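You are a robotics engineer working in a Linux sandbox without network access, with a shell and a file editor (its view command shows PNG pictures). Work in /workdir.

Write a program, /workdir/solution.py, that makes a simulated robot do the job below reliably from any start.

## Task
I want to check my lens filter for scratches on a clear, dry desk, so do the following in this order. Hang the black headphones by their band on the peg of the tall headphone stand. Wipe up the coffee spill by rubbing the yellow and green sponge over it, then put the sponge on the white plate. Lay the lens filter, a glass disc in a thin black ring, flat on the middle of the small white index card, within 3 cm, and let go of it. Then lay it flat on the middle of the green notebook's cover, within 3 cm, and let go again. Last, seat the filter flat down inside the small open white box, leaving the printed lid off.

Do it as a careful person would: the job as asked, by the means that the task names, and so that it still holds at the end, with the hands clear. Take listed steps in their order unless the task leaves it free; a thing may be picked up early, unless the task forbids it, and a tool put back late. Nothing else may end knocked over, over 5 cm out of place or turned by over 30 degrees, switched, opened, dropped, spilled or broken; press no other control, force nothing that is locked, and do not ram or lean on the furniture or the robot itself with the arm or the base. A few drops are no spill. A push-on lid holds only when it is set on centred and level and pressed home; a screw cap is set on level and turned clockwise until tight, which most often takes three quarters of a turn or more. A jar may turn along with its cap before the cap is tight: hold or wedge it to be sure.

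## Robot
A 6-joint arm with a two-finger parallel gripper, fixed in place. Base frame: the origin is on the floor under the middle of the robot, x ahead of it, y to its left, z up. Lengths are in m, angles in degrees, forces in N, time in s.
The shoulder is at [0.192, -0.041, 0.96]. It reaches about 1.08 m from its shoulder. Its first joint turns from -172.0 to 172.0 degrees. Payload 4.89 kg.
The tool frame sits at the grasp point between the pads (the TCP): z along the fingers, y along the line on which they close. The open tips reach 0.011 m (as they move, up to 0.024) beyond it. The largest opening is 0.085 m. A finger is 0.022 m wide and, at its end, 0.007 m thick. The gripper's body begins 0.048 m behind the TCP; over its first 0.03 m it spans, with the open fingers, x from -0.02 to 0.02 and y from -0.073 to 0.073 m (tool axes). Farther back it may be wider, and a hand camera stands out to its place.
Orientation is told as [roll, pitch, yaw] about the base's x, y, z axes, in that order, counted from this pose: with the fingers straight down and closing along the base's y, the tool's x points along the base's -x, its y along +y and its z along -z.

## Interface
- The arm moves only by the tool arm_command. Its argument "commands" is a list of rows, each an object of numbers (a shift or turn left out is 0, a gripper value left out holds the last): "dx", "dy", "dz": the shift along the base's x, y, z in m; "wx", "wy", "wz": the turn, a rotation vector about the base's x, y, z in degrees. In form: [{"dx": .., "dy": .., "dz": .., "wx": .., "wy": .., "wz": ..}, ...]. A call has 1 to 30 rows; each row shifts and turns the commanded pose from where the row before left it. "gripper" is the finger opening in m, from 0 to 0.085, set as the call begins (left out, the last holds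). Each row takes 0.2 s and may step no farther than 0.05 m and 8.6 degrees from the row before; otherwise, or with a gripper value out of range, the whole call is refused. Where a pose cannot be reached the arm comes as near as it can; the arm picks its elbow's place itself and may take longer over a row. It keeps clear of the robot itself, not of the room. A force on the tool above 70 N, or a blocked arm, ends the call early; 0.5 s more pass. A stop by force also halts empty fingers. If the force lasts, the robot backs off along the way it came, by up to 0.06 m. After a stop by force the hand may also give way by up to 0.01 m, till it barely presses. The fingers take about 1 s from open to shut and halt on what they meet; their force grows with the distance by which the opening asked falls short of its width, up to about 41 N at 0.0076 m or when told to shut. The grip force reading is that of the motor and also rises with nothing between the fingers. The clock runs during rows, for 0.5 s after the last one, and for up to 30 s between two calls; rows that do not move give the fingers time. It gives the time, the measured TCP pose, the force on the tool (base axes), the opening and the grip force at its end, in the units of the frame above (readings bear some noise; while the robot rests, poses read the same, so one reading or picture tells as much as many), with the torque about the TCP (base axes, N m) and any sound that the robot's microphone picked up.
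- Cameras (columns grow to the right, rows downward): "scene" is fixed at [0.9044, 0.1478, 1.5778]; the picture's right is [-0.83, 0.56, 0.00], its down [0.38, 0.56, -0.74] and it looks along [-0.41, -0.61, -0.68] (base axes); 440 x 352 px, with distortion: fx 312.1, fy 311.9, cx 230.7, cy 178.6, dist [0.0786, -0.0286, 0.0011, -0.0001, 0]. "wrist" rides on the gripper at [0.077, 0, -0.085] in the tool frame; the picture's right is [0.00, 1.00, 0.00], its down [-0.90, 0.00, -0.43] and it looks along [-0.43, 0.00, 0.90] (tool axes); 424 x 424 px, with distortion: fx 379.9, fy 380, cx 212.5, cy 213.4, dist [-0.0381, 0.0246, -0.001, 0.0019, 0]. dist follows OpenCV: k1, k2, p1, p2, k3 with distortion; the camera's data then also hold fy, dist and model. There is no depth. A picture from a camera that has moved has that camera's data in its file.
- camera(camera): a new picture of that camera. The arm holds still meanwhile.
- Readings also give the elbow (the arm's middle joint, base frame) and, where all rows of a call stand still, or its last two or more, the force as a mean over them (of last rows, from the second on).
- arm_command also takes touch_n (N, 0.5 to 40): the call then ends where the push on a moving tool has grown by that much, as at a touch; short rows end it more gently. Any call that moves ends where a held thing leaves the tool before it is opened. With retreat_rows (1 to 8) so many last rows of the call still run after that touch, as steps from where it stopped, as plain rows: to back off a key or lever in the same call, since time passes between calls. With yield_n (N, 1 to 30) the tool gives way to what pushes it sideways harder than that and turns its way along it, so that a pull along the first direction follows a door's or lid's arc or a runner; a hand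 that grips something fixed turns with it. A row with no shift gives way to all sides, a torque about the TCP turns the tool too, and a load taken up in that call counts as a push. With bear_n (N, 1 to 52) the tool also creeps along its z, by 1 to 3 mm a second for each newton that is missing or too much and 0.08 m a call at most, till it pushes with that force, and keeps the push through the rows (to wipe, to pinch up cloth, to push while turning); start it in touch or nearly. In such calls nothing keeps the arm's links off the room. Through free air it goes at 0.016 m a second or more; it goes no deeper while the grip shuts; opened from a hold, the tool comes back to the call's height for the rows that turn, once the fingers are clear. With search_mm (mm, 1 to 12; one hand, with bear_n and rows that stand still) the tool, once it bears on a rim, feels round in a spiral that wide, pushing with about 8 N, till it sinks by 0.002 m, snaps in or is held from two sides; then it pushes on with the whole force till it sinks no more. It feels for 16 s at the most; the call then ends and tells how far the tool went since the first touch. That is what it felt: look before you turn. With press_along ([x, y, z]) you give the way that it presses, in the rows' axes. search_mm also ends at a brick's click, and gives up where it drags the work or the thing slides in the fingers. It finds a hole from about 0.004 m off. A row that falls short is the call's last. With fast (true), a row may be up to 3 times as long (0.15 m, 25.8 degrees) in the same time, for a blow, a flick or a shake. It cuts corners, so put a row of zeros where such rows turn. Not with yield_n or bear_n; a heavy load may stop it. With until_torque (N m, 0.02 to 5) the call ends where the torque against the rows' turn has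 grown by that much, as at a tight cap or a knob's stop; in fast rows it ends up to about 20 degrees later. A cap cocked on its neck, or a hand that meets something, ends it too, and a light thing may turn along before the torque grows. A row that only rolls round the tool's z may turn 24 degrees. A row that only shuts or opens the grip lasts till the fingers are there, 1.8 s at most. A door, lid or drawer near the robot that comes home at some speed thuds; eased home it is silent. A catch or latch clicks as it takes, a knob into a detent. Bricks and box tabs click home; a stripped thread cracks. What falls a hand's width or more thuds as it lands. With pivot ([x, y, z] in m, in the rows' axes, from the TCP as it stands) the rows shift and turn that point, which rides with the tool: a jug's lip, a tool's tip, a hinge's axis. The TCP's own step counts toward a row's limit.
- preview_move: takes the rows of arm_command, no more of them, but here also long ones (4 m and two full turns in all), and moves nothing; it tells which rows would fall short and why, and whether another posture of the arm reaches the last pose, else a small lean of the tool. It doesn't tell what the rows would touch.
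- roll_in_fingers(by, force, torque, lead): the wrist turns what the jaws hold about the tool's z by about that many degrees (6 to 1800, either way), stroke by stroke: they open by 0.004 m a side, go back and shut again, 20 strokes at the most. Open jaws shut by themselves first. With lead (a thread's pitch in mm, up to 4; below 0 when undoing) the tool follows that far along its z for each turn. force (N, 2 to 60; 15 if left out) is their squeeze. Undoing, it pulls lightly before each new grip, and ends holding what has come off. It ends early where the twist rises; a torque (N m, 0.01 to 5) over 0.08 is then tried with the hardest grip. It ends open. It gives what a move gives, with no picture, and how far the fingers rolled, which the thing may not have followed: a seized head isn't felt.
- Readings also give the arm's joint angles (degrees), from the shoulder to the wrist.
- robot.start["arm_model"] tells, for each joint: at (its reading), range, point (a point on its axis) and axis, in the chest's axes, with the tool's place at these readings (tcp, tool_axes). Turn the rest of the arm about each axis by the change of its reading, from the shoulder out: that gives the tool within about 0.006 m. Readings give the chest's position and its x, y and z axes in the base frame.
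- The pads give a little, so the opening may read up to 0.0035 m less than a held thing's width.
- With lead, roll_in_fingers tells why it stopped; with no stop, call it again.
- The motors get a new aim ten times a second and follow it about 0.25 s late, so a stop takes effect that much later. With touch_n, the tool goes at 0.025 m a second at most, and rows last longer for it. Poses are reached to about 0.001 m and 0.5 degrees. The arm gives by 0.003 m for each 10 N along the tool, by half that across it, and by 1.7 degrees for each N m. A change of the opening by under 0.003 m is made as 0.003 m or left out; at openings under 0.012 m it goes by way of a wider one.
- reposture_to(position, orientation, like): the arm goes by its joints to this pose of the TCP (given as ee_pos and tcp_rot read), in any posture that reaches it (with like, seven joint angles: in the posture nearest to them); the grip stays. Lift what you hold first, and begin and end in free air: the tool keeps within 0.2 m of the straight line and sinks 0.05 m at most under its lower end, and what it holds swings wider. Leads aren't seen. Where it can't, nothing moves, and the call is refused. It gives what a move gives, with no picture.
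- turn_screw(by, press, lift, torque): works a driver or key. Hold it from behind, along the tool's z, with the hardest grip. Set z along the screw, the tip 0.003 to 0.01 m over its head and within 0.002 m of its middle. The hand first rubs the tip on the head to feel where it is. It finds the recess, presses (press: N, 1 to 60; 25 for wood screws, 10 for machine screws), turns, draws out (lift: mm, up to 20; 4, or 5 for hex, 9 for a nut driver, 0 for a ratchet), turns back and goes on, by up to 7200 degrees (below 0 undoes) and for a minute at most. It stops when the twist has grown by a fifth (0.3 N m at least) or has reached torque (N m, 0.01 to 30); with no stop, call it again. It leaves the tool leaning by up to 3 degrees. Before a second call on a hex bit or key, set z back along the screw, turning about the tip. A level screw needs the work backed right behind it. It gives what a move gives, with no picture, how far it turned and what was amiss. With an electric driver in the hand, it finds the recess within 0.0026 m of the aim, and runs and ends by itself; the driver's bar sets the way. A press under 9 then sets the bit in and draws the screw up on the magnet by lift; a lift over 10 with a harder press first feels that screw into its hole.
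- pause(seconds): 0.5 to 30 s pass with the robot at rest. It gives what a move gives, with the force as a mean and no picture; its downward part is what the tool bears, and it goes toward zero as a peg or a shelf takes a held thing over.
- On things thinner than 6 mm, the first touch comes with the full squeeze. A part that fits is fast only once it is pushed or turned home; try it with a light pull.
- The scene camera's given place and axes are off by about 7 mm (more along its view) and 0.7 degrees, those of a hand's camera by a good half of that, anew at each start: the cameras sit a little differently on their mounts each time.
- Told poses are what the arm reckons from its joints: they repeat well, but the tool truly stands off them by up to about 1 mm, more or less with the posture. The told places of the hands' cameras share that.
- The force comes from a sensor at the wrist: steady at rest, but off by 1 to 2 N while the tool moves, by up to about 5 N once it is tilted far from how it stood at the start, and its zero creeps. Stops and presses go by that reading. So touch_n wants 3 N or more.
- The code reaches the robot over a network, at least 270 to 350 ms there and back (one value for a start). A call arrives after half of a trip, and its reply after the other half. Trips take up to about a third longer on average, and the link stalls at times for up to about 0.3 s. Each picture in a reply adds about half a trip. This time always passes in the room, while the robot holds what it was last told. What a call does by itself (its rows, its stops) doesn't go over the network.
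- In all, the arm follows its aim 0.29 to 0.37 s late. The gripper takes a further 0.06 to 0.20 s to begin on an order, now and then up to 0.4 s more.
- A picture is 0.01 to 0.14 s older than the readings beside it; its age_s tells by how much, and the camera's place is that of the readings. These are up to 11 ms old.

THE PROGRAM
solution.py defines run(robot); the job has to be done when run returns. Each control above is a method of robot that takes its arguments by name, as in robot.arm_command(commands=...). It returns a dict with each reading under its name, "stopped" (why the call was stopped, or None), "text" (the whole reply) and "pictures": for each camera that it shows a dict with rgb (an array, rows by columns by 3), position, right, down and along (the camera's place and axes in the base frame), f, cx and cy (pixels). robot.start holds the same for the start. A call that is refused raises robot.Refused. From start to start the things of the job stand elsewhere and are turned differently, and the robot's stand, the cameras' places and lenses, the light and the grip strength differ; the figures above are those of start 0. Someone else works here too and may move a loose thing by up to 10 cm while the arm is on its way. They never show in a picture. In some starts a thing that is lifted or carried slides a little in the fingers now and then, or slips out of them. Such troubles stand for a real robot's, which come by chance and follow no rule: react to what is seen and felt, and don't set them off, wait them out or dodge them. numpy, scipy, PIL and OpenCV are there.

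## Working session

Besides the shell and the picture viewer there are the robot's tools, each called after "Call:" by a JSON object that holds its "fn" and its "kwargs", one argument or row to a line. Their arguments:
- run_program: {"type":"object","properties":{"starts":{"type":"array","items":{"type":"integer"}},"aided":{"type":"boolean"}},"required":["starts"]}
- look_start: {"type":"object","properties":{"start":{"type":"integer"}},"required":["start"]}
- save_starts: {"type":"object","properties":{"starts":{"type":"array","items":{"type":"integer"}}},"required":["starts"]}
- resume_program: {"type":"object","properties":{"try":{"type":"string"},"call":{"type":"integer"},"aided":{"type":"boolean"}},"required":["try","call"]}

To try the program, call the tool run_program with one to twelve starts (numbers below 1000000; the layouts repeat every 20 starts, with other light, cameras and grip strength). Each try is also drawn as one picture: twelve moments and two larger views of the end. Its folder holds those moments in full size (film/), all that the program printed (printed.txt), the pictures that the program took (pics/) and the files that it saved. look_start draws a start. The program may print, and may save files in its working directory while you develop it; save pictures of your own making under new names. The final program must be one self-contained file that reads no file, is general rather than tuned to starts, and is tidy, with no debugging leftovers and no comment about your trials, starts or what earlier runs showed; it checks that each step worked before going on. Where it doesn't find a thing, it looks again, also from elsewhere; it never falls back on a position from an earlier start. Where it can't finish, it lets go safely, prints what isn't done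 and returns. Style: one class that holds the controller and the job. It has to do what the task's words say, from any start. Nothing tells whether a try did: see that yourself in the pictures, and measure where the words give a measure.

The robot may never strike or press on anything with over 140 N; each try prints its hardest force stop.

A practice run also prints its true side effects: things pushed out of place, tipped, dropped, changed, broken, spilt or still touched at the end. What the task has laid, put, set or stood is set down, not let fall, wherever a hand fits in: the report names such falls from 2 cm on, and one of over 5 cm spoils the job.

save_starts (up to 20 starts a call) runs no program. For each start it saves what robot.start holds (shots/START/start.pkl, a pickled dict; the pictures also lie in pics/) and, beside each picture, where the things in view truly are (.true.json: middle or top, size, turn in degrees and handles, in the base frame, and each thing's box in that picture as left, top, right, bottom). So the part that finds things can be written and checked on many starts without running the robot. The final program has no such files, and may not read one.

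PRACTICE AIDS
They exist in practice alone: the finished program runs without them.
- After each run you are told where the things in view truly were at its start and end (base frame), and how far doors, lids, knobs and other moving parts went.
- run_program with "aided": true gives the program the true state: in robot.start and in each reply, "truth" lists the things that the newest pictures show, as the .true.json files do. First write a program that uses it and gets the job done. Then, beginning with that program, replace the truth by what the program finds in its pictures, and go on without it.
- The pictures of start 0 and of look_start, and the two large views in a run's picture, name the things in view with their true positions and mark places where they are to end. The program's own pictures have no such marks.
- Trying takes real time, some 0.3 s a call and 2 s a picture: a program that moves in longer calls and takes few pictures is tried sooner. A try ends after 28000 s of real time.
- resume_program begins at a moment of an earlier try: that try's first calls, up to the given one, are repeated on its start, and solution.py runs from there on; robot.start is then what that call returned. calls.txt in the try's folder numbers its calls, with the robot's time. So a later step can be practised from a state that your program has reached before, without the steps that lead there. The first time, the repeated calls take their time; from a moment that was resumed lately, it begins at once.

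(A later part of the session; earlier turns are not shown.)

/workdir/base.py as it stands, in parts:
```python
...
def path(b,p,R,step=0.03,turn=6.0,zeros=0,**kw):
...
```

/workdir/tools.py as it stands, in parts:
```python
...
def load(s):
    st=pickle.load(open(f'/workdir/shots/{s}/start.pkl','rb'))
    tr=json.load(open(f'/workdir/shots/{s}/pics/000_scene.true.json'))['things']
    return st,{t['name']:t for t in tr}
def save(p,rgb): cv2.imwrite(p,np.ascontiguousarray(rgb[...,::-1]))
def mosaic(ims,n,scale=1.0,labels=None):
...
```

View /workdir/tmp/v1.png

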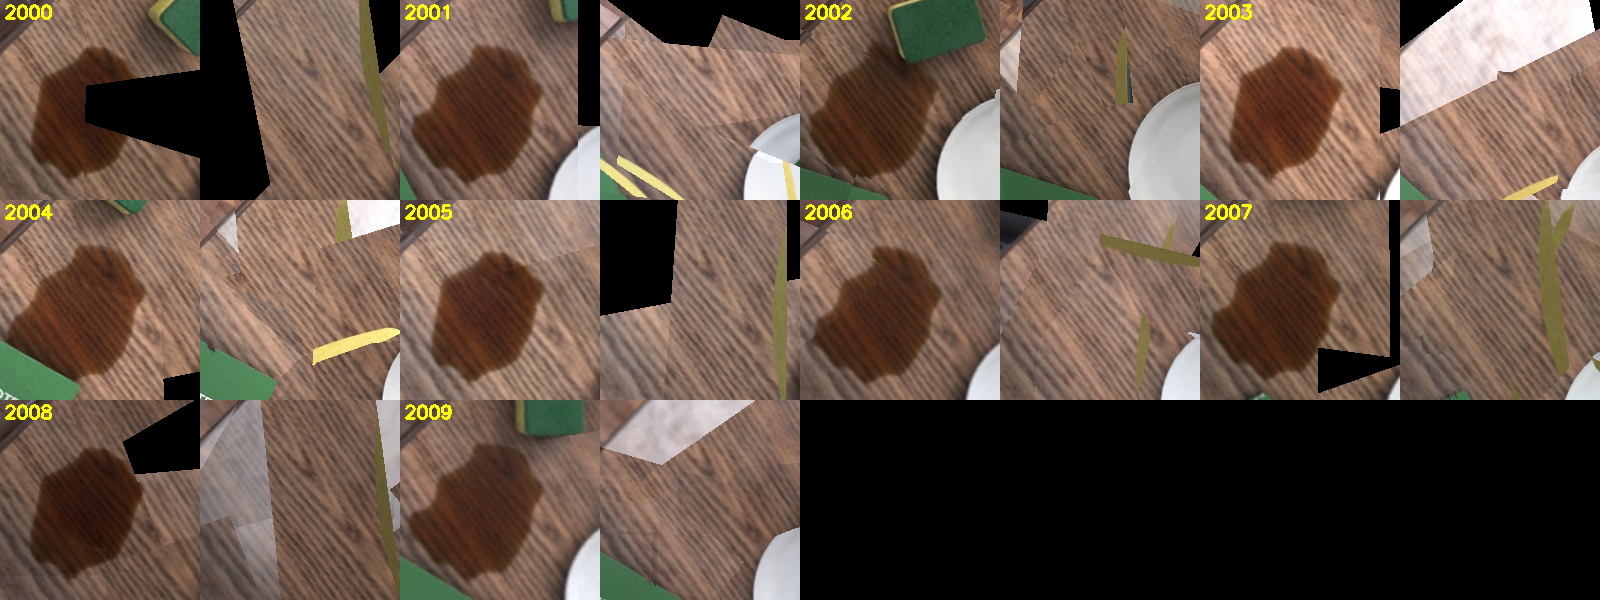

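View /workdir/tmp/v2.png

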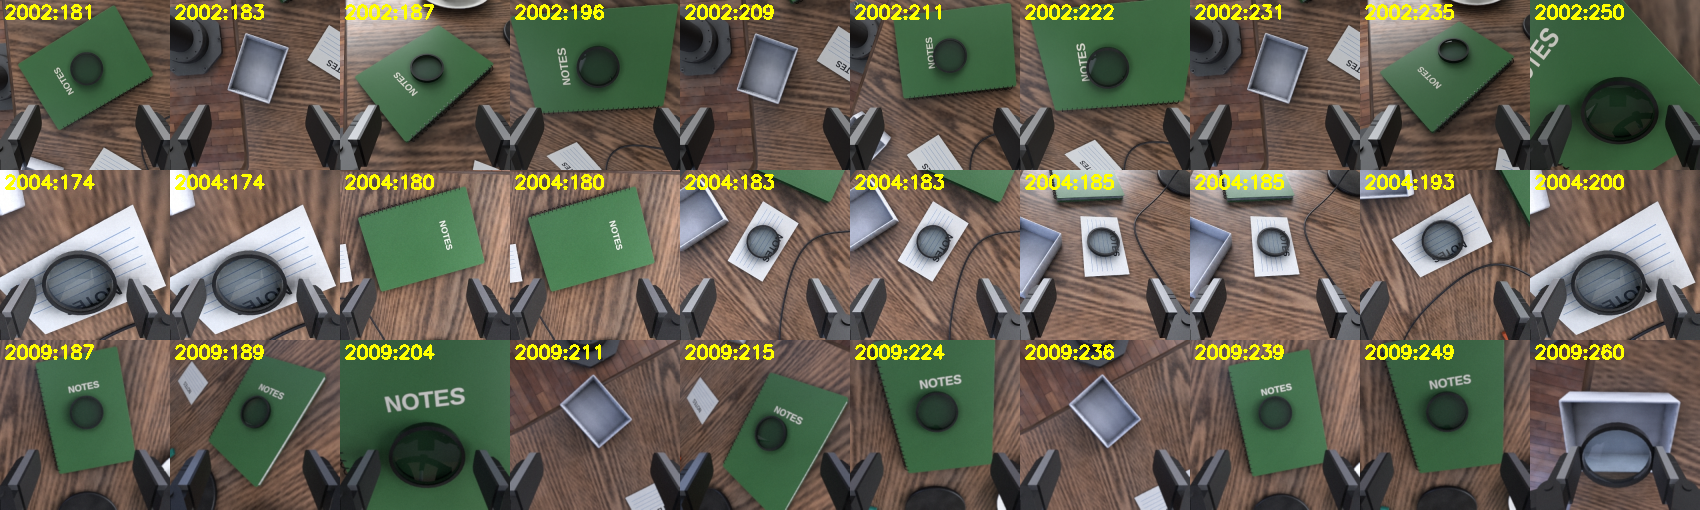

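Call:
{"fn": "run_program", "kwargs": {
  "starts": [2010,2011,2012,2013,2014,2015,2016,2017,2018,2019]
}}

```text
start 2010: the program ran to its end; ended at 500 s after 206 calls; force stops 0; side effects: none; picture: runs/044_start2010/film.png
truly, at the start (base frame, m): headphones middle [0.149, -0.753, 0.802], turned -135.0 degrees; headphone stand top [0.634, -0.435, 1.036], turned -135.0 degrees; sponge middle [0.688, 0.062, 0.776]; side plate middle [0.717, -0.212, 0.77], turned 142.0 degrees; lens filter middle [0.069, -0.486, 0.763], turned -66.0 degrees; index card middle [0.292, -0.534, 0.761], turned -167.0 degrees; notebook middle [0.408, -0.282, 0.766], turned -164.0 degrees; lens box top [0.192, -0.383, 0.764], turned 101.0 degrees
truly, at the end (base frame, m): headphones middle [0.615, -0.416, 0.94], turned -139.0 degrees; headphone stand top [0.634, -0.435, 1.036], turned -135.0 degrees; sponge middle [0.722, -0.211, 0.782]; side plate middle [0.717, -0.212, 0.77], turned 142.0 degrees; lens filter middle [0.193, -0.383, 0.767], turned -134.0 degrees; index card middle [0.292, -0.534, 0.761], turned -167.0 degrees; notebook middle [0.407, -0.282, 0.766], turned -164.0 degrees; lens box top [0.192, -0.383, 0.764], turned 101.0 degrees
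truly, parts that move: escape key slides from 0 (shut) to 4 (open) mm: -0 at the start, -0 to -0 on the way, -0 at the end; tab key slides from 0 (shut) to 4 (open) mm: -0 at the start, -0 to -0 on the way, -0 at the end; curved monitor turns from -8 (shut) to 14 (open) degrees: -0 at the start, -0 to -0 on the way, -0 at the end; a key slides from 0 (shut) to 4 (open) mm: -0 at the start, -0 to -0 on the way, -0 at the end; caps lock key slides from 0 (shut) to 4 (open) mm: -0 at the start, -0 to -0 on the way, -0 at the end; function five key slides from 0 (shut) to 4 (open) mm: -0 at the start, -0 to -0 on the way, -0 at the end; function four key slides from 0 (shut) to 4 (open) mm: -0 at the start, -0 to -0 on the way, -0 at the end; function six key slides from 0 (shut) to 4 (open) mm: -0 at the start, -0 to -0 on the way, -0 at the end
All steps are done.

start 2011: the program ran to its end; ended at 508 s after 213 calls; force stops 0; side effects: none; picture: runs/044_start2011/film.png
truly, at the start (base frame, m): headphones middle [0.149, -0.824, 0.802], turned -135.0 degrees; headphone stand top [0.634, -0.506, 1.036], turned -135.0 degrees; sponge middle [0.657, -0.008, 0.776]; side plate middle [0.738, -0.336, 0.77], turned 133.0 degrees; lens filter middle [0.04, -0.615, 0.763], turned 54.0 degrees; index card middle [0.354, -0.594, 0.761], turned -135.0 degrees; notebook middle [0.457, -0.399, 0.766], turned 110.0 degrees; lens box top [0.233, -0.549, 0.764], turned 89.0 degrees; filter box middle [0.233, -0.549, 0.775], turned 89.0 degrees
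truly, at the end (base frame, m): headphones middle [0.62, -0.492, 0.94], turned -139.0 degrees; headphone stand top [0.634, -0.506, 1.036], turned -135.0 degrees; sponge middle [0.74, -0.34, 0.782]; side plate middle [0.738, -0.336, 0.77], turned 133.0 degrees; lens filter middle [0.239, -0.535, 0.767], turned 21.0 degrees; index card middle [0.354, -0.594, 0.761], turned -134.0 degrees; notebook middle [0.457, -0.401, 0.766], turned 110.0 degrees; lens box top [0.233, -0.55, 0.764], turned 89.0 degrees
truly, parts that move: microphone turns from -90 (shut) to 90 (open) degrees: -0 at the start, -0 to -0 on the way, -0 at the end; curved monitor turns from -8 (shut) to 14 (open) degrees: -0 at the start, -0 to -0 on the way, -0 at the end; shift key slides from 0 (shut) to 4 (open) mm: -0 at the start, -0 to -0 on the way, -0 at the end; space key slides from 0 (shut) to 4 (open) mm: -0 at the start, -0 to -0 on the way, -0 at the end; function five key slides from 0 (shut) to 4 (open) mm: -0 at the start, -0 to -0 on the way, -0 at the end; function four key slides from 0 (shut) to 4 (open) mm: -0 at the start, -0 to -0 on the way, -0 at the end; function six key slides from 0 (shut) to 4 (open) mm: -0 at the start, -0 to -0 on the way, -0 at the end; function three key slides from 0 (shut) to 4 (open) mm: -0 at the start, -0 to -0 on the way, -0 at the end
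The hand lost the filter.
All steps are done.

start 2012: the program ran to its end; ended at 451 s after 193 calls; force stops 0; side effects: none; picture: runs/044_start2012/film.png
truly, at the start (base frame, m): headphones middle [0.149, -0.965, 0.802], turned -135.0 degrees; headphone stand top [0.634, -0.648, 1.036], turned -135.0 degrees; sponge middle [0.606, -0.186, 0.776]; side plate middle [0.754, -0.465, 0.77], turned -44.0 degrees; lens filter middle [0.062, -0.751, 0.763], turned 117.0 degrees; index card middle [0.335, -0.7, 0.761], turned -120.0 degrees; notebook middle [0.393, -0.481, 0.766], turned 47.0 degrees; lens box top [0.233, -0.572, 0.764], turned 110.0 degrees
truly, at the end (base frame, m): headphones middle [0.616, -0.628, 0.939], turned -138.0 degrees; headphone stand top [0.634, -0.648, 1.036], turned -135.0 degrees; sponge middle [0.757, -0.465, 0.782]; side plate middle [0.754, -0.465, 0.77], turned -44.0 degrees; lens filter middle [0.233, -0.571, 0.767], turned 173.0 degrees; index card middle [0.335, -0.7, 0.761], turned -120.0 degrees; notebook middle [0.393, -0.481, 0.766], turned 47.0 degrees; lens box top [0.233, -0.572, 0.764], turned 110.0 degrees
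truly, parts that move: escape key slides from 0 (shut) to 4 (open) mm: -0 at the start, -0 to -0 on the way, -0 at the end; function one key slides from 0 (shut) to 4 (open) mm: -0 at the start, -0 to -0 on the way, -0 at the end; function two key slides from 0 (shut) to 4 (open) mm: -0 at the start, -0 to -0 on the way, -0 at the end; backtick key slides from 0 (shut) to 4 (open) mm: -0 at the start, -0 to -0 on the way, -0 at the end; function three key slides from 0 (shut) to 4 (open) mm: -0 at the start, -0 to -0 on the way, -0 at the end; one key slides from 0 (shut) to 4 (open) mm: -0 at the start, -0 to -0 on the way, -0 at the end; two key slides from 0 (shut) to 4 (open) mm: -0 at the start, -0 to -0 on the way, -0 at the end; function four key slides from 0 (shut) to 4 (open) mm: -0 at the start, -0 to -0 on the way, -0 at the end
All steps are done.

start 2013: the program ran to its end; ended at 426 s after 177 calls; force stops 0; side effects: none; picture: runs/044_start2013/film.png
truly, at the start (base frame, m): headphones middle [0.184, -0.859, 0.802], turned -135.0 degrees; headphone stand top [0.669, -0.542, 1.036], turned -135.0 degrees; sponge middle [0.782, -0.08, 0.776]; side plate middle [0.829, -0.407, 0.77], turned 47.0 degrees; lens filter middle [0.151, -0.583, 0.763], turned 114.0 degrees; index card middle [0.287, -0.659, 0.761], turned -45.0 degrees; notebook middle [0.436, -0.453, 0.766], turned -131.0 degrees; lens box top [0.254, -0.498, 0.764], turned -81.0 degrees; filter box middle [0.254, -0.498, 0.775], turned -81.0 degrees; headphone stand middle [0.672, -0.544, 0.901], turned -135.0 degrees
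truly, at the end (base frame, m): headphones middle [0.656, -0.528, 0.94], turned -140.0 degrees; headphone stand top [0.669, -0.542, 1.036], turned -135.0 degrees; sponge middle [0.833, -0.406, 0.782]; side plate middle [0.829, -0.407, 0.77], turned 47.0 degrees; lens filter middle [0.255, -0.498, 0.767], turned 109.0 degrees; index card middle [0.288, -0.658, 0.761], turned -43.0 degrees; notebook middle [0.436, -0.453, 0.766], turned -131.0 degrees; lens box top [0.254, -0.498, 0.764], turned -81.0 degrees
truly, parts that move: function five key slides from 0 (shut) to 4 (open) mm: -0 at the start, -0 to -0 on the way, -0 at the end; function four key slides from 0 (shut) to 4 (open) mm: -0 at the start, -0 to -0 on the way, -0 at the end; function six key slides from 0 (shut) to 4 (open) mm: -0 at the start, -0 to -0 on the way, -0 at the end; function three key slides from 0 (shut) to 4 (open) mm: -0 at the start, -0 to -0 on the way, -0 at the end; function two key slides from 0 (shut) to 4 (open) mm: -0 at the start, -0 to -0 on the way, -0 at the end; function one key slides from 0 (shut) to 4 (open) mm: -0 at the start, -0 to -0 on the way, -0 at the end; five key slides from 0 (shut) to 4 (open) mm: -0 at the start, -0 to -0 on the way, -0 at the end; function seven key slides from 0 (shut) to 4 (open) mm: -0 at the start, -0 to -0 on the way, -0 at the end
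All steps are done.

start 2014: the program ran to its end; ended at 459 s after 204 calls; force stops 0; side effects: none; picture: runs/044_start2014/film.png
truly, at the start (base frame, m): headphones middle [0.078, -0.895, 0.802], turned -135.0 degrees; headphone stand top [0.563, -0.577, 1.036], turned -135.0 degrees; sponge middle [0.601, -0.148, 0.776]; side plate middle [0.7, -0.389, 0.77], turned -135.0 degrees; lens filter middle [0.021, -0.643, 0.763], turned -135.0 degrees; index card middle [0.283, -0.665, 0.761], turned -135.0 degrees; notebook middle [0.318, -0.46, 0.766], turned -135.0 degrees; lens box top [0.134, -0.559, 0.764], turned -135.0 degrees; filter box middle [0.134, -0.559, 0.775], turned -135.0 degrees
truly, at the end (base frame, m): headphones middle [0.545, -0.558, 0.94], turned -138.0 degrees; headphone stand top [0.563, -0.577, 1.036], turned -135.0 degrees; sponge middle [0.702, -0.393, 0.782]; side plate middle [0.7, -0.389, 0.77], turned -135.0 degrees; lens filter middle [0.134, -0.558, 0.767], turned -85.0 degrees; index card middle [0.283, -0.665, 0.761], turned -135.0 degrees; notebook middle [0.318, -0.46, 0.766], turned -135.0 degrees; lens box top [0.134, -0.559, 0.764], turned -135.0 degrees
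truly, parts that move: curved monitor turns from -8 (shut) to 14 (open) degrees: -0 at the start, -0 to -0 on the way, -0 at the end; escape key slides from 0 (shut) to 4 (open) mm: -0 at the start, -0 to -0 on the way, -0 at the end; function one key slides from 0 (shut) to 4 (open) mm: -0 at the start, -0 to -0 on the way, -0 at the end; function two key slides from 0 (shut) to 4 (open) mm: -0 at the start, -0 to -0 on the way, -0 at the end; function three key slides from 0 (shut) to 4 (open) mm: -0 at the start, -0 to -0 on the way, -0 at the end; backtick key slides from 0 (shut) to 4 (open) mm: -0 at the start, -0 to -0 on the way, -0 at the end; one key slides from 0 (shut) to 4 (open) mm: -0 at the start, -0 to -0 on the way, -0 at the end; tab key slides from 0 (shut) to 4 (open) mm: -0 at the start, -0 to -0 on the way, -0 at the end
All steps are done.

start 2015: the program ran to its end; ended at 436 s after 180 calls; force stops 0; side effects: none; picture: runs/044_start2015/film.png
truly, at the start (base frame, m): headphones middle [0.638, -0.578, 0.802], turned -90.0 degrees; headphone stand top [0.756, -0.01, 1.036], turned -90.0 degrees; sponge middle [0.439, 0.451, 0.776]; side plate middle [0.682, 0.192, 0.77], turned -96.0 degrees; lens filter middle [0.365, -0.529, 0.763], turned 92.0 degrees; index card middle [0.601, -0.304, 0.761], turned 79.0 degrees; notebook middle [0.572, -0.074, 0.766], turned 172.0 degrees; lens box top [0.476, -0.272, 0.764], turned 177.0 degrees; headphone stand middle [0.76, -0.01, 0.901], turned -90.0 degrees
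truly, at the end (base frame, m): headphones middle [0.732, -0.011, 0.94], turned -93.0 degrees; headphone stand top [0.756, -0.01, 1.036], turned -90.0 degrees; sponge middle [0.684, 0.193, 0.782]; side plate middle [0.682, 0.192, 0.77], turned -96.0 degrees; lens filter middle [0.476, -0.271, 0.767], turned -144.0 degrees; index card middle [0.601, -0.304, 0.761], turned 80.0 degrees; notebook middle [0.572, -0.074, 0.766], turned 172.0 degrees; lens box top [0.476, -0.272, 0.764], turned 177.0 degrees
truly, parts that move: microphone turns from -90 (shut) to 90 (open) degrees: -0 at the start, -0 to -0 on the way, -0 at the end; function five key slides from 0 (shut) to 4 (open) mm: -0 at the start, -0 to -0 on the way, -0 at the end; function four key slides from 0 (shut) to 4 (open) mm: -0 at the start, -0 to -0 on the way, -0 at the end; function six key slides from 0 (shut) to 4 (open) mm: -0 at the start, -0 to -0 on the way, -0 at the end; function three key slides from 0 (shut) to 4 (open) mm: -0 at the start, -0 to -0 on the way, -0 at the end; function seven key slides from 0 (shut) to 4 (open) mm: -0 at the start, -0 to -0 on the way, -0 at the end; function two key slides from 0 (shut) to 4 (open) mm: -0 at the start, -0 to -0 on the way, -0 at the end; curved monitor turns from -8 (shut) to 14 (open) degrees: -0 at the start, -0 to -0 on the way, -0 at the end
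All steps are done.

start 2016: the program ran to its end; ended at 451 s after 185 calls; force stops 0; side effects: none; picture: runs/044_start2016/film.png
truly, at the start (base frame, m): headphones middle [0.184, -0.789, 0.802], turned -135.0 degrees; headphone stand top [0.669, -0.471, 1.036], turned -135.0 degrees; sponge middle [0.788, -0.061, 0.776]; side plate middle [0.759, -0.295, 0.77], turned 129.0 degrees; lens filter middle [0.069, -0.594, 0.765], turned 22.0 degrees; index card middle [0.324, -0.543, 0.761], turned -103.0 degrees; notebook middle [0.404, -0.319, 0.766], turned -129.0 degrees; lens box top [0.207, -0.46, 0.764], turned -152.0 degrees; filter box middle [0.207, -0.46, 0.775], turned -152.0 degrees
truly, at the end (base frame, m): headphones middle [0.651, -0.453, 0.939], turned -139.0 degrees; headphone stand top [0.669, -0.471, 1.036], turned -135.0 degrees; sponge middle [0.756, -0.298, 0.782]; side plate middle [0.759, -0.295, 0.77], turned 129.0 degrees; lens filter middle [0.208, -0.46, 0.767], turned 83.0 degrees; index card middle [0.324, -0.543, 0.761], turned -103.0 degrees; notebook middle [0.404, -0.319, 0.766], turned -129.0 degrees; lens box top [0.207, -0.46, 0.764], turned -152.0 degrees
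truly, parts that move: curved monitor turns from -8 (shut) to 14 (open) degrees: -0 at the start, -0 to -0 on the way, -0 at the end; space key slides from 0 (shut) to 4 (open) mm: -0 at the start, -0 to -0 on the way, -0 at the end; function five key slides from 0 (shut) to 4 (open) mm: -0 at the start, -0 to -0 on the way, -0 at the end; function four key slides from 0 (shut) to 4 (open) mm: -0 at the start, -0 to -0 on the way, -0 at the end; function six key slides from 0 (shut) to 4 (open) mm: -0 at the start, -0 to -0 on the way, -0 at the end; function three key slides from 0 (shut) to 4 (open) mm: -0 at the start, -0 to -0 on the way, -0 at the end; function seven key slides from 0 (shut) to 4 (open) mm: -0 at the start, -0 to -0 on the way, -0 at the end; monitor swivel turns from -15 (shut) to 15 (open) degrees: 0 at the start, 0 to 0 on the way, 0 at the end
All steps are done.

start 2017: the program ran to its end; ended at 498 s after 205 calls; force stops 0; side effects: none; picture: runs/044_start2017/film.png
truly, at the start (base frame, m): headphones middle [0.113, -0.93, 0.802], turned -135.0 degrees; sponge middle [0.636, -0.184, 0.776]; side plate middle [0.735, -0.424, 0.77], turned -135.0 degrees; lens filter middle [0.057, -0.679, 0.763], turned -135.0 degrees; index card middle [0.318, -0.7, 0.761], turned -135.0 degrees; notebook middle [0.354, -0.495, 0.766], turned -135.0 degrees; lens box top [0.17, -0.594, 0.764], turned -135.0 degrees; filter box middle [0.17, -0.594, 0.775], turned -135.0 degrees
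truly, at the end (base frame, m): headphones middle [0.582, -0.595, 0.94], turned -139.0 degrees; headphone stand top [0.598, -0.612, 1.036], turned -135.0 degrees; sponge middle [0.74, -0.425, 0.782]; side plate middle [0.735, -0.424, 0.77], turned -135.0 degrees; lens filter middle [0.17, -0.594, 0.767], turned 109.0 degrees; index card middle [0.318, -0.7, 0.761], turned -135.0 degrees; notebook middle [0.354, -0.495, 0.766], turned -135.0 degrees; lens box top [0.17, -0.594, 0.764], turned -135.0 degrees
truly, parts that move: escape key slides from 0 (shut) to 4 (open) mm: -0 at the start, -0 to -0 on the way, -0 at the end; function one key slides from 0 (shut) to 4 (open) mm: -0 at the start, -0 to -0 on the way, -0 at the end; function two key slides from 0 (shut) to 4 (open) mm: -0 at the start, -0 to -0 on the way, -0 at the end; curved monitor turns from -8 (shut) to 14 (open) degrees: -0 at the start, -0 to -0 on the way, -0 at the end; backtick key slides from 0 (shut) to 4 (open) mm: -0 at the start, -0 to -0 on the way, -0 at the end; function three key slides from 0 (shut) to 4 (open) mm: -0 at the start, -0 to -0 on the way, -0 at the end; one key slides from 0 (shut) to 4 (open) mm: -0 at the start, -0 to -0 on the way, -0 at the end; two key slides from 0 (shut) to 4 (open) mm: -0 at the start, -0 to -0 on the way, -0 at the end
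All steps are done.

start 2018: the program ran to its end; ended at 499 s after 200 calls; force stops 0; side effects: none; picture: runs/044_start2018/film.png
truly, at the start (base frame, m): headphones middle [0.184, -1.001, 0.802], turned -135.0 degrees; headphone stand top [0.669, -0.683, 1.036], turned -135.0 degrees; sponge middle [0.714, -0.183, 0.776]; side plate middle [0.784, -0.532, 0.77], turned 134.0 degrees; lens filter middle [0.118, -0.784, 0.765], turned -42.0 degrees; index card middle [0.345, -0.789, 0.761], turned 146.0 degrees; notebook middle [0.444, -0.561, 0.766], turned 78.0 degrees; lens box top [0.272, -0.672, 0.764], turned -111.0 degrees
truly, at the end (base frame, m): headphones middle [0.651, -0.665, 0.94], turned -130.0 degrees; headphone stand top [0.669, -0.683, 1.036], turned -135.0 degrees; sponge middle [0.785, -0.535, 0.782]; side plate middle [0.784, -0.532, 0.77], turned 134.0 degrees; lens filter middle [0.272, -0.672, 0.767], turned -47.0 degrees; index card middle [0.345, -0.789, 0.761], turned 146.0 degrees; notebook middle [0.444, -0.561, 0.766], turned 78.0 degrees; lens box top [0.272, -0.672, 0.764], turned -111.0 degrees
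truly, parts that move: tab key slides from 0 (shut) to 4 (open) mm: -0 at the start, -0 to -0 on the way, -0 at the end; caps lock key slides from 0 (shut) to 4 (open) mm: -0 at the start, -0 to -0 on the way, -0 at the end; shift key slides from 0 (shut) to 4 (open) mm: -0 at the start, -0 to -0 on the way, -0 at the end; space key slides from 0 (shut) to 4 (open) mm: -0 at the start, -0 to -0 on the way, -0 at the end; curved monitor turns from -8 (shut) to 14 (open) degrees: -0 at the start, -0 to -0 on the way, -0 at the end; escape key slides from 0 (shut) to 4 (open) mm: -0 at the start, -0 to -0 on the way, -0 at the end; function one key slides from 0 (shut) to 4 (open) mm: -0 at the start, -0 to -0 on the way, -0 at the end; function two key slides from 0 (shut) to 4 (open) mm: -0 at the start, -0 to -0 on the way, -0 at the end
All steps are done.

start 2019: the program ran to its end; ended at 484 s after 208 calls; force stops 0; side effects: none; picture: runs/044_start2019/film.png
truly, at the start (base frame, m): headphones middle [0.219, -0.965, 0.802], turned -135.0 degrees; headphone stand top [0.704, -0.648, 1.036], turned -135.0 degrees; sponge middle [0.647, -0.197, 0.776]; side plate middle [0.813, -0.462, 0.77], turned 136.0 degrees; lens filter middle [0.299, -0.736, 0.763], turned -156.0 degrees; index card middle [0.424, -0.735, 0.761], turned -135.0 degrees; notebook middle [0.413, -0.472, 0.766], turned -48.0 degrees; lens box top [0.315, -0.621, 0.764], turned 133.0 degrees; microphone middle [-0.233, -0.832, 1.199], turned to -0.0 degrees (shut -90.0, open 90.0)
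truly, at the end (base frame, m): headphones middle [0.688, -0.632, 0.94], turned -129.0 degrees; headphone stand top [0.704, -0.648, 1.036], turned -135.0 degrees; sponge middle [0.814, -0.464, 0.782]; side plate middle [0.813, -0.462, 0.77], turned 136.0 degrees; lens filter middle [0.315, -0.62, 0.767], turned -140.0 degrees; index card middle [0.424, -0.735, 0.761], turned -135.0 degrees; notebook middle [0.413, -0.472, 0.766], turned -48.0 degrees; lens box top [0.315, -0.621, 0.764], turned 133.0 degrees
truly, parts that move: microphone turns from -90 (shut) to 90 (open) degrees: -0 at the start, -0 to -0 on the way, -0 at the end; shift key slides from 0 (shut) to 4 (open) mm: -0 at the start, -0 to -0 on the way, -0 at the end; space key slides from 0 (shut) to 4 (open) mm: -0 at the start, -0 to -0 on the way, -0 at the end; curved monitor turns from -8 (shut) to 14 (open) degrees: -0 at the start, -0 to -0 on the way, -0 at the end; escape key slides from 0 (shut) to 4 (open) mm: -0 at the start, -0 to -0 on the way, -0 at the end; function one key slides from 0 (shut) to 4 (open) mm: -0 at the start, -0 to -0 on the way, -0 at the end; function two key slides from 0 (shut) to 4 (open) mm: -0 at the start, -0 to -0 on the way, -0 at the end; backtick key slides from 0 (shut) to 4 (open) mm: -0 at the start, -0 to -0 on the way, -0 at the end
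All steps are done.
```

```bash
cd /workdir; python t_verify.py 044 && cp tmp/a.png tmp/v1.png && python t_verify2.py 044 && python t_verify3.py 044 && cp tmp/a.png tmp/v3.png; python - <<'E'
import sys,glob,json; sys.path.insert(0,'/workdir')
from tools import *
from PIL import Image
ims=[];L=[]
F=sorted(glob.glob(f'/workdir/runs/044_start2011/pics/*_wrist.png'))[-30:]
seen=[]
for f in F:
    p=json.load(open(f[:-4]+'.json')); print(f.split('/')[-1][:3],np.round(p['position'],3),end='; ')
for f in F[-12:]: ims.append(np.array(Image.open(f).convert('RGB'))); L.append(f.split('/')[-1][:3])
save('/workdir/tmp/v2.png',mosaic(ims,6,.6,L))
E
tail -32 runs/044_start2011/calls.txt | paste - - - -
```

```text
2010 ['card: 1 mm (max 1, 3 pics)', 'notebook: 5 mm (max 35, 9 pics)']
2011 ['card: 1 mm (max 2, 6 pics)', 'notebook: 3 mm (max 4, 4 pics)']
2012 ['card: 1 mm (max 1, 5 pics)', 'notebook: 1 mm (max 1, 6 pics)']
2013 ['card: 0 mm (max 1, 5 pics)', 'notebook: 3 mm (max 3, 6 pics)']
2014 ['card: 1 mm (max 1, 6 pics)', 'notebook: 1 mm (max 2, 6 pics)']
2015 ['card: 0 mm (max 0, 5 pics)', 'notebook: 1 mm (max 2, 6 pics)']
2016 ['card: 1 mm (max 1, 4 pics)', 'notebook: 2 mm (max 4, 4 pics)']
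2017 ['card: 1 mm (max 2, 5 pics)', 'notebook: 1 mm (max 1, 4 pics)']
2018 ['card: 6 mm (max 7, 5 pics)', 'notebook: 1 mm (max 2, 6 pics)']
2019 ['card: 1 mm (max 1, 5 pics)', 'notebook: 1 mm (max 3, 6 pics)']
2010 head@40 spon@73 filt@138 card@171 note@204 note@228(+3cm)
2011 head@40 spon@73 filt@156 card@189 note@221
2012 head@61 spon@91 filt@149 card@181 note@214
2013 head@40 spon@72 filt@130 card@162 note@196
2014 head@61 spon@90 filt@161 card@193 note@225
2015 head@40 spon@73 filt@132 card@165 note@200
2016 head@40 spon@74 filt@141 card@174 note@206
2017 head@62 spon@91 filt@164 card@196 note@229
2018 head@62 spon@93 filt@158 card@191 note@223
2019 head@64 spon@94 filt@167 card@199 note@231
149 [-0.012 -0.676  0.969]; 156 [-0.01  -0.677  0.865]; 160 [ 0.28  -0.58   0.917]; 167 [ 0.355 -0.595  1.061]; 169 [ 0.457 -0.399  1.061]; 171 [ 0.354 -0.597  1.042]; 173 [ 0.271 -0.455  0.988]; 176 [ 0.406 -0.499  1.209]; 178 [ 0.299 -0.317  1.14 ]; 180 [ 0.512 -0.316  1.14 ]; 182 [ 0.28  -0.579  0.97 ]; 189 [ 0.28  -0.577  0.868]; 193 [ 0.379 -0.403  0.928]; 199 [ 0.454 -0.4    1.061]; 202 [ 0.233 -0.551  1.061]; 204 [ 0.456 -0.4    1.054]; 206 [ 0.537 -0.258  1.   ]; 208 [ 0.342 -0.477  1.208]; 210 [ 0.526 -0.369  1.141]; 212 [ 0.342 -0.264  1.141]; 214 [ 0.385 -0.37   0.983]; 221 [ 0.384 -0.371  0.878]; 227 [ 0.233 -0.55   1.061]; 229 [ 0.233 -0.55   1.043]; 231 [ 0.315 -0.409  0.99 ]; 239 [ 0.233 -0.552  1.061]; 241 [ 0.258 -0.538  1.062]; 243 [ 0.175 -0.679  1.01 ]; 245 [ 0.233 -0.551  1.06 ]; 247 [ 0.193 -0.357  1.261]; 182 450.7 s camera	183 453.1 s arm_command	184 454.5 s arm_command	185 457.2 s arm_command
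186 459.2 s arm_command	187 460.4 s arm_command	188 460.8 s camera	189 463.2 s arm_command
190 465.4 s arm_command	191 469.2 s arm_command	192 471.0 s arm_command	193 473.4 s arm_command
194 473.8 s camera	195 475.2 s arm_command	196 475.5 s camera	197 478.0 s arm_command
198 478.3 s camera	199 483.5 s arm_command	200 486.3 s arm_command	201 489.7 s arm_command
202 491.4 s arm_command	203 493.0 s arm_command	204 496.0 s arm_command	205 496.3 s camera
206 497.8 s arm_command	207 498.1 s camera	208 500.7 s arm_command	209 501.0 s camera
210 504.2 s arm_command	211 504.5 s camera	212 507.6 s arm_command	213 507.9 s camera
```

View /workdir/tmp/v2.png

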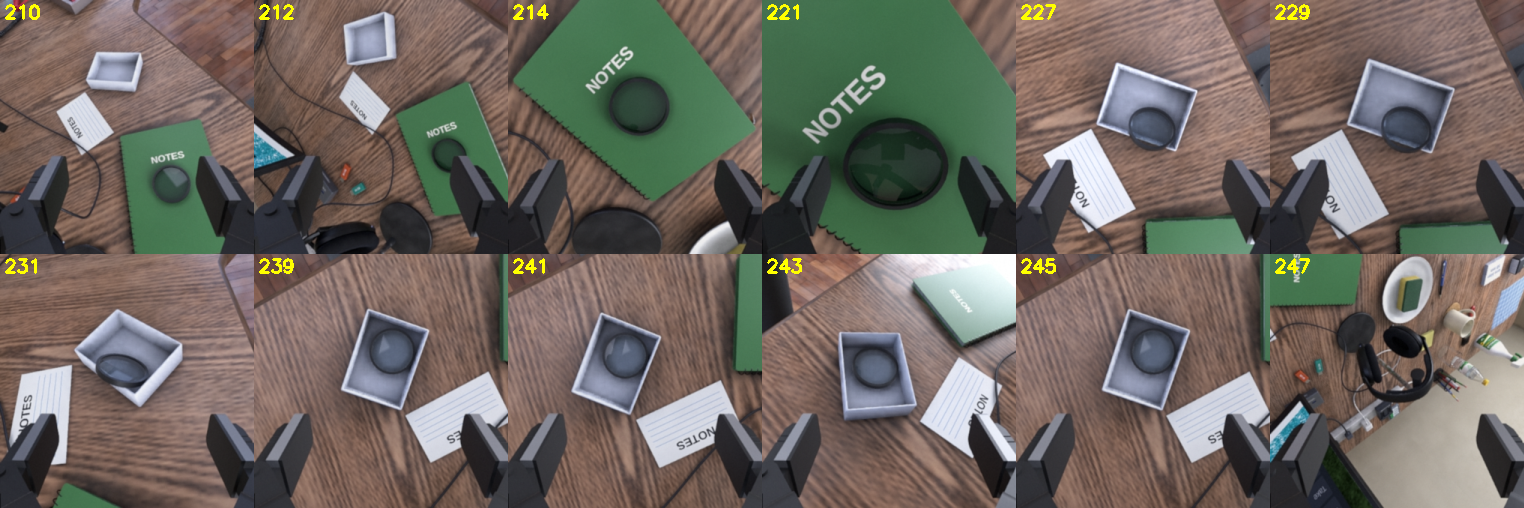

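View /workdir/tmp/v1.png

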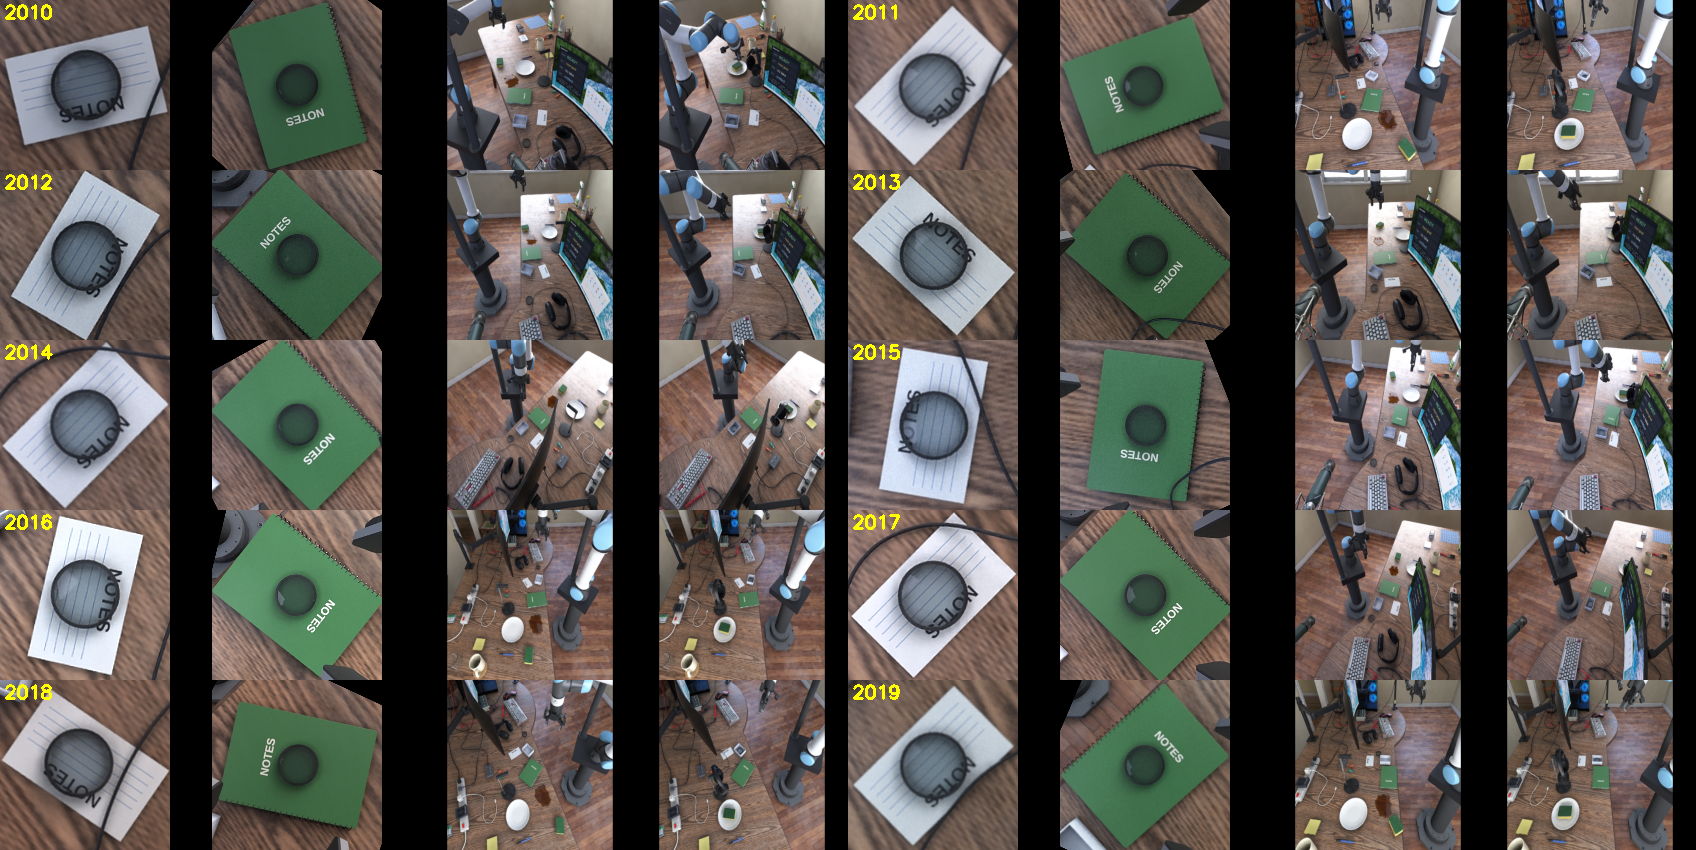

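View /workdir/tmp/v3.png

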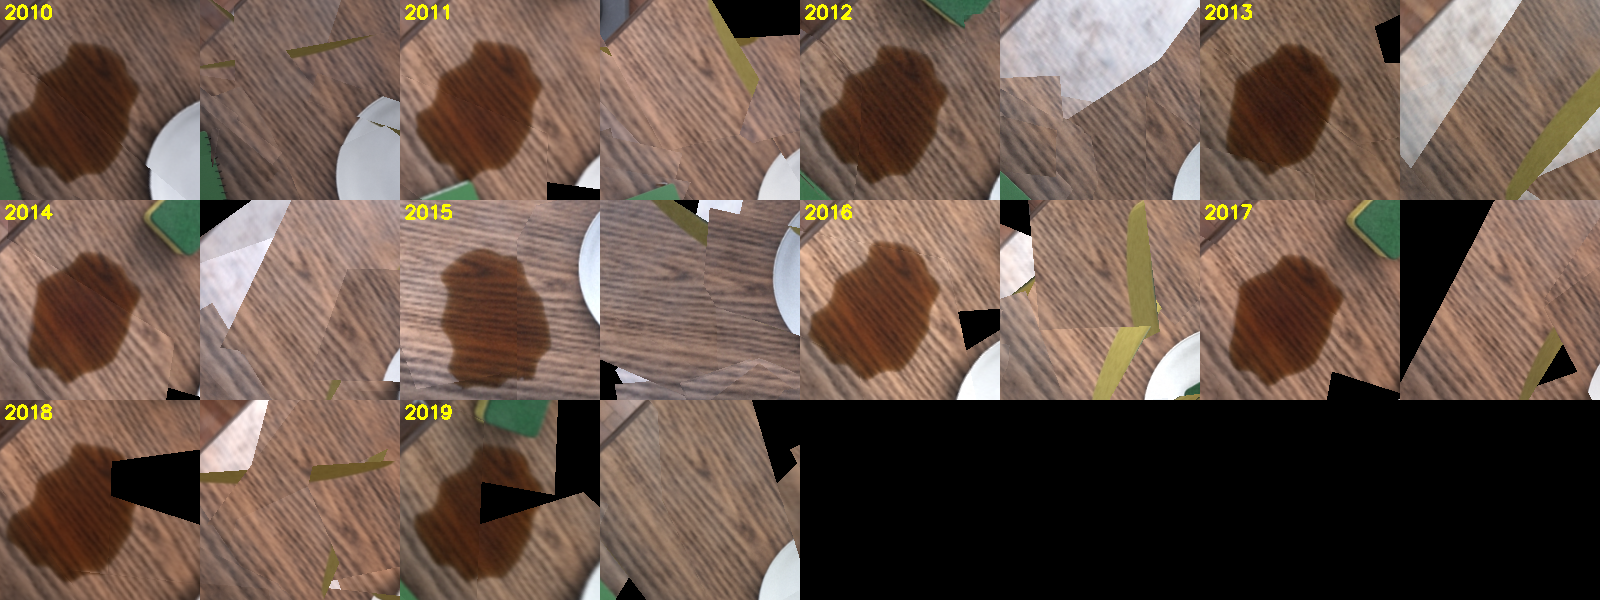

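```bash
cd /workdir && python - <<'E'
import sys,glob,json; sys.path.insert(0,'/workdir')
from tools import *
from PIL import Image
ims=[];L=[]
for dr,lo,hi in(('044_start2010',180,229),('043_start2002',218,236)):
    F=[f for f in sorted(glob.glob(f'/workdir/runs/{dr}/pics/*_wrist.png')) if lo<=int(f.split('/')[-1][:3])<=hi]
    F=[f for f in F if json.load(open(f[:-4]+'.json'))['position'][2]<1.07]
    for f in F: ims.append(np.array(Image.open(f).convert('RGB'))); L.append(f"{dr[-4:]}:{f.split('/')[-1][:3]}")
save('/workdir/tmp/v2.png',mosaic(ims,8,.45,L))
E
```

```text
(no output)
```

View /workdir/tmp/v2.png

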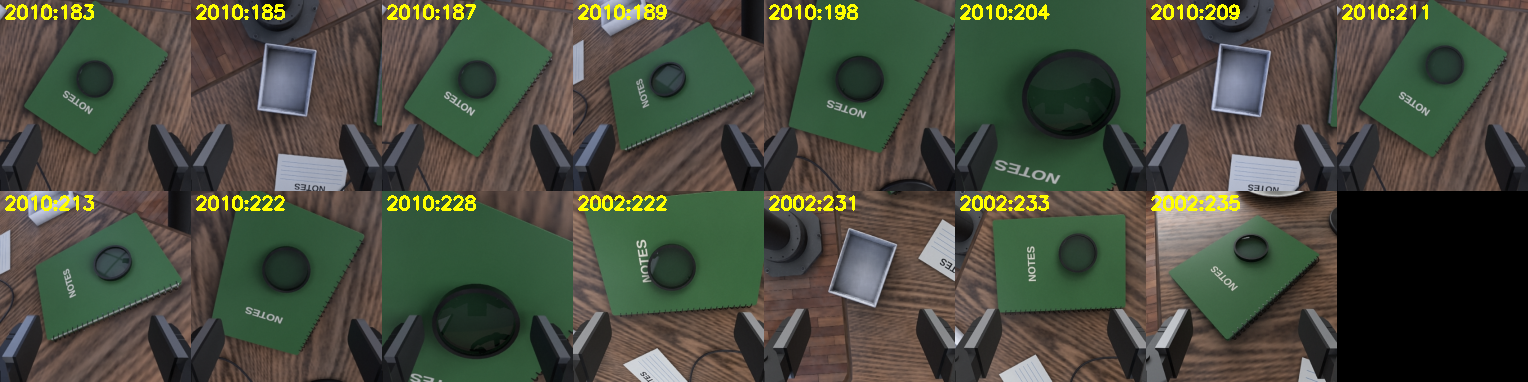

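```bash
cd /workdir && md5sum solution.py runs/043_start2000/solution.py runs/044_start2019/solution.py; tail -4 solution.py
```

```text
9bd4faaf4857a9501b1049bdeb2a98e8  solution.py
9bd4faaf4857a9501b1049bdeb2a98e8  runs/043_start2000/solution.py
9bd4faaf4857a9501b1049bdeb2a98e8  runs/044_start2019/solution.py


def run(robot):
    DeskJob(robot).work()
```

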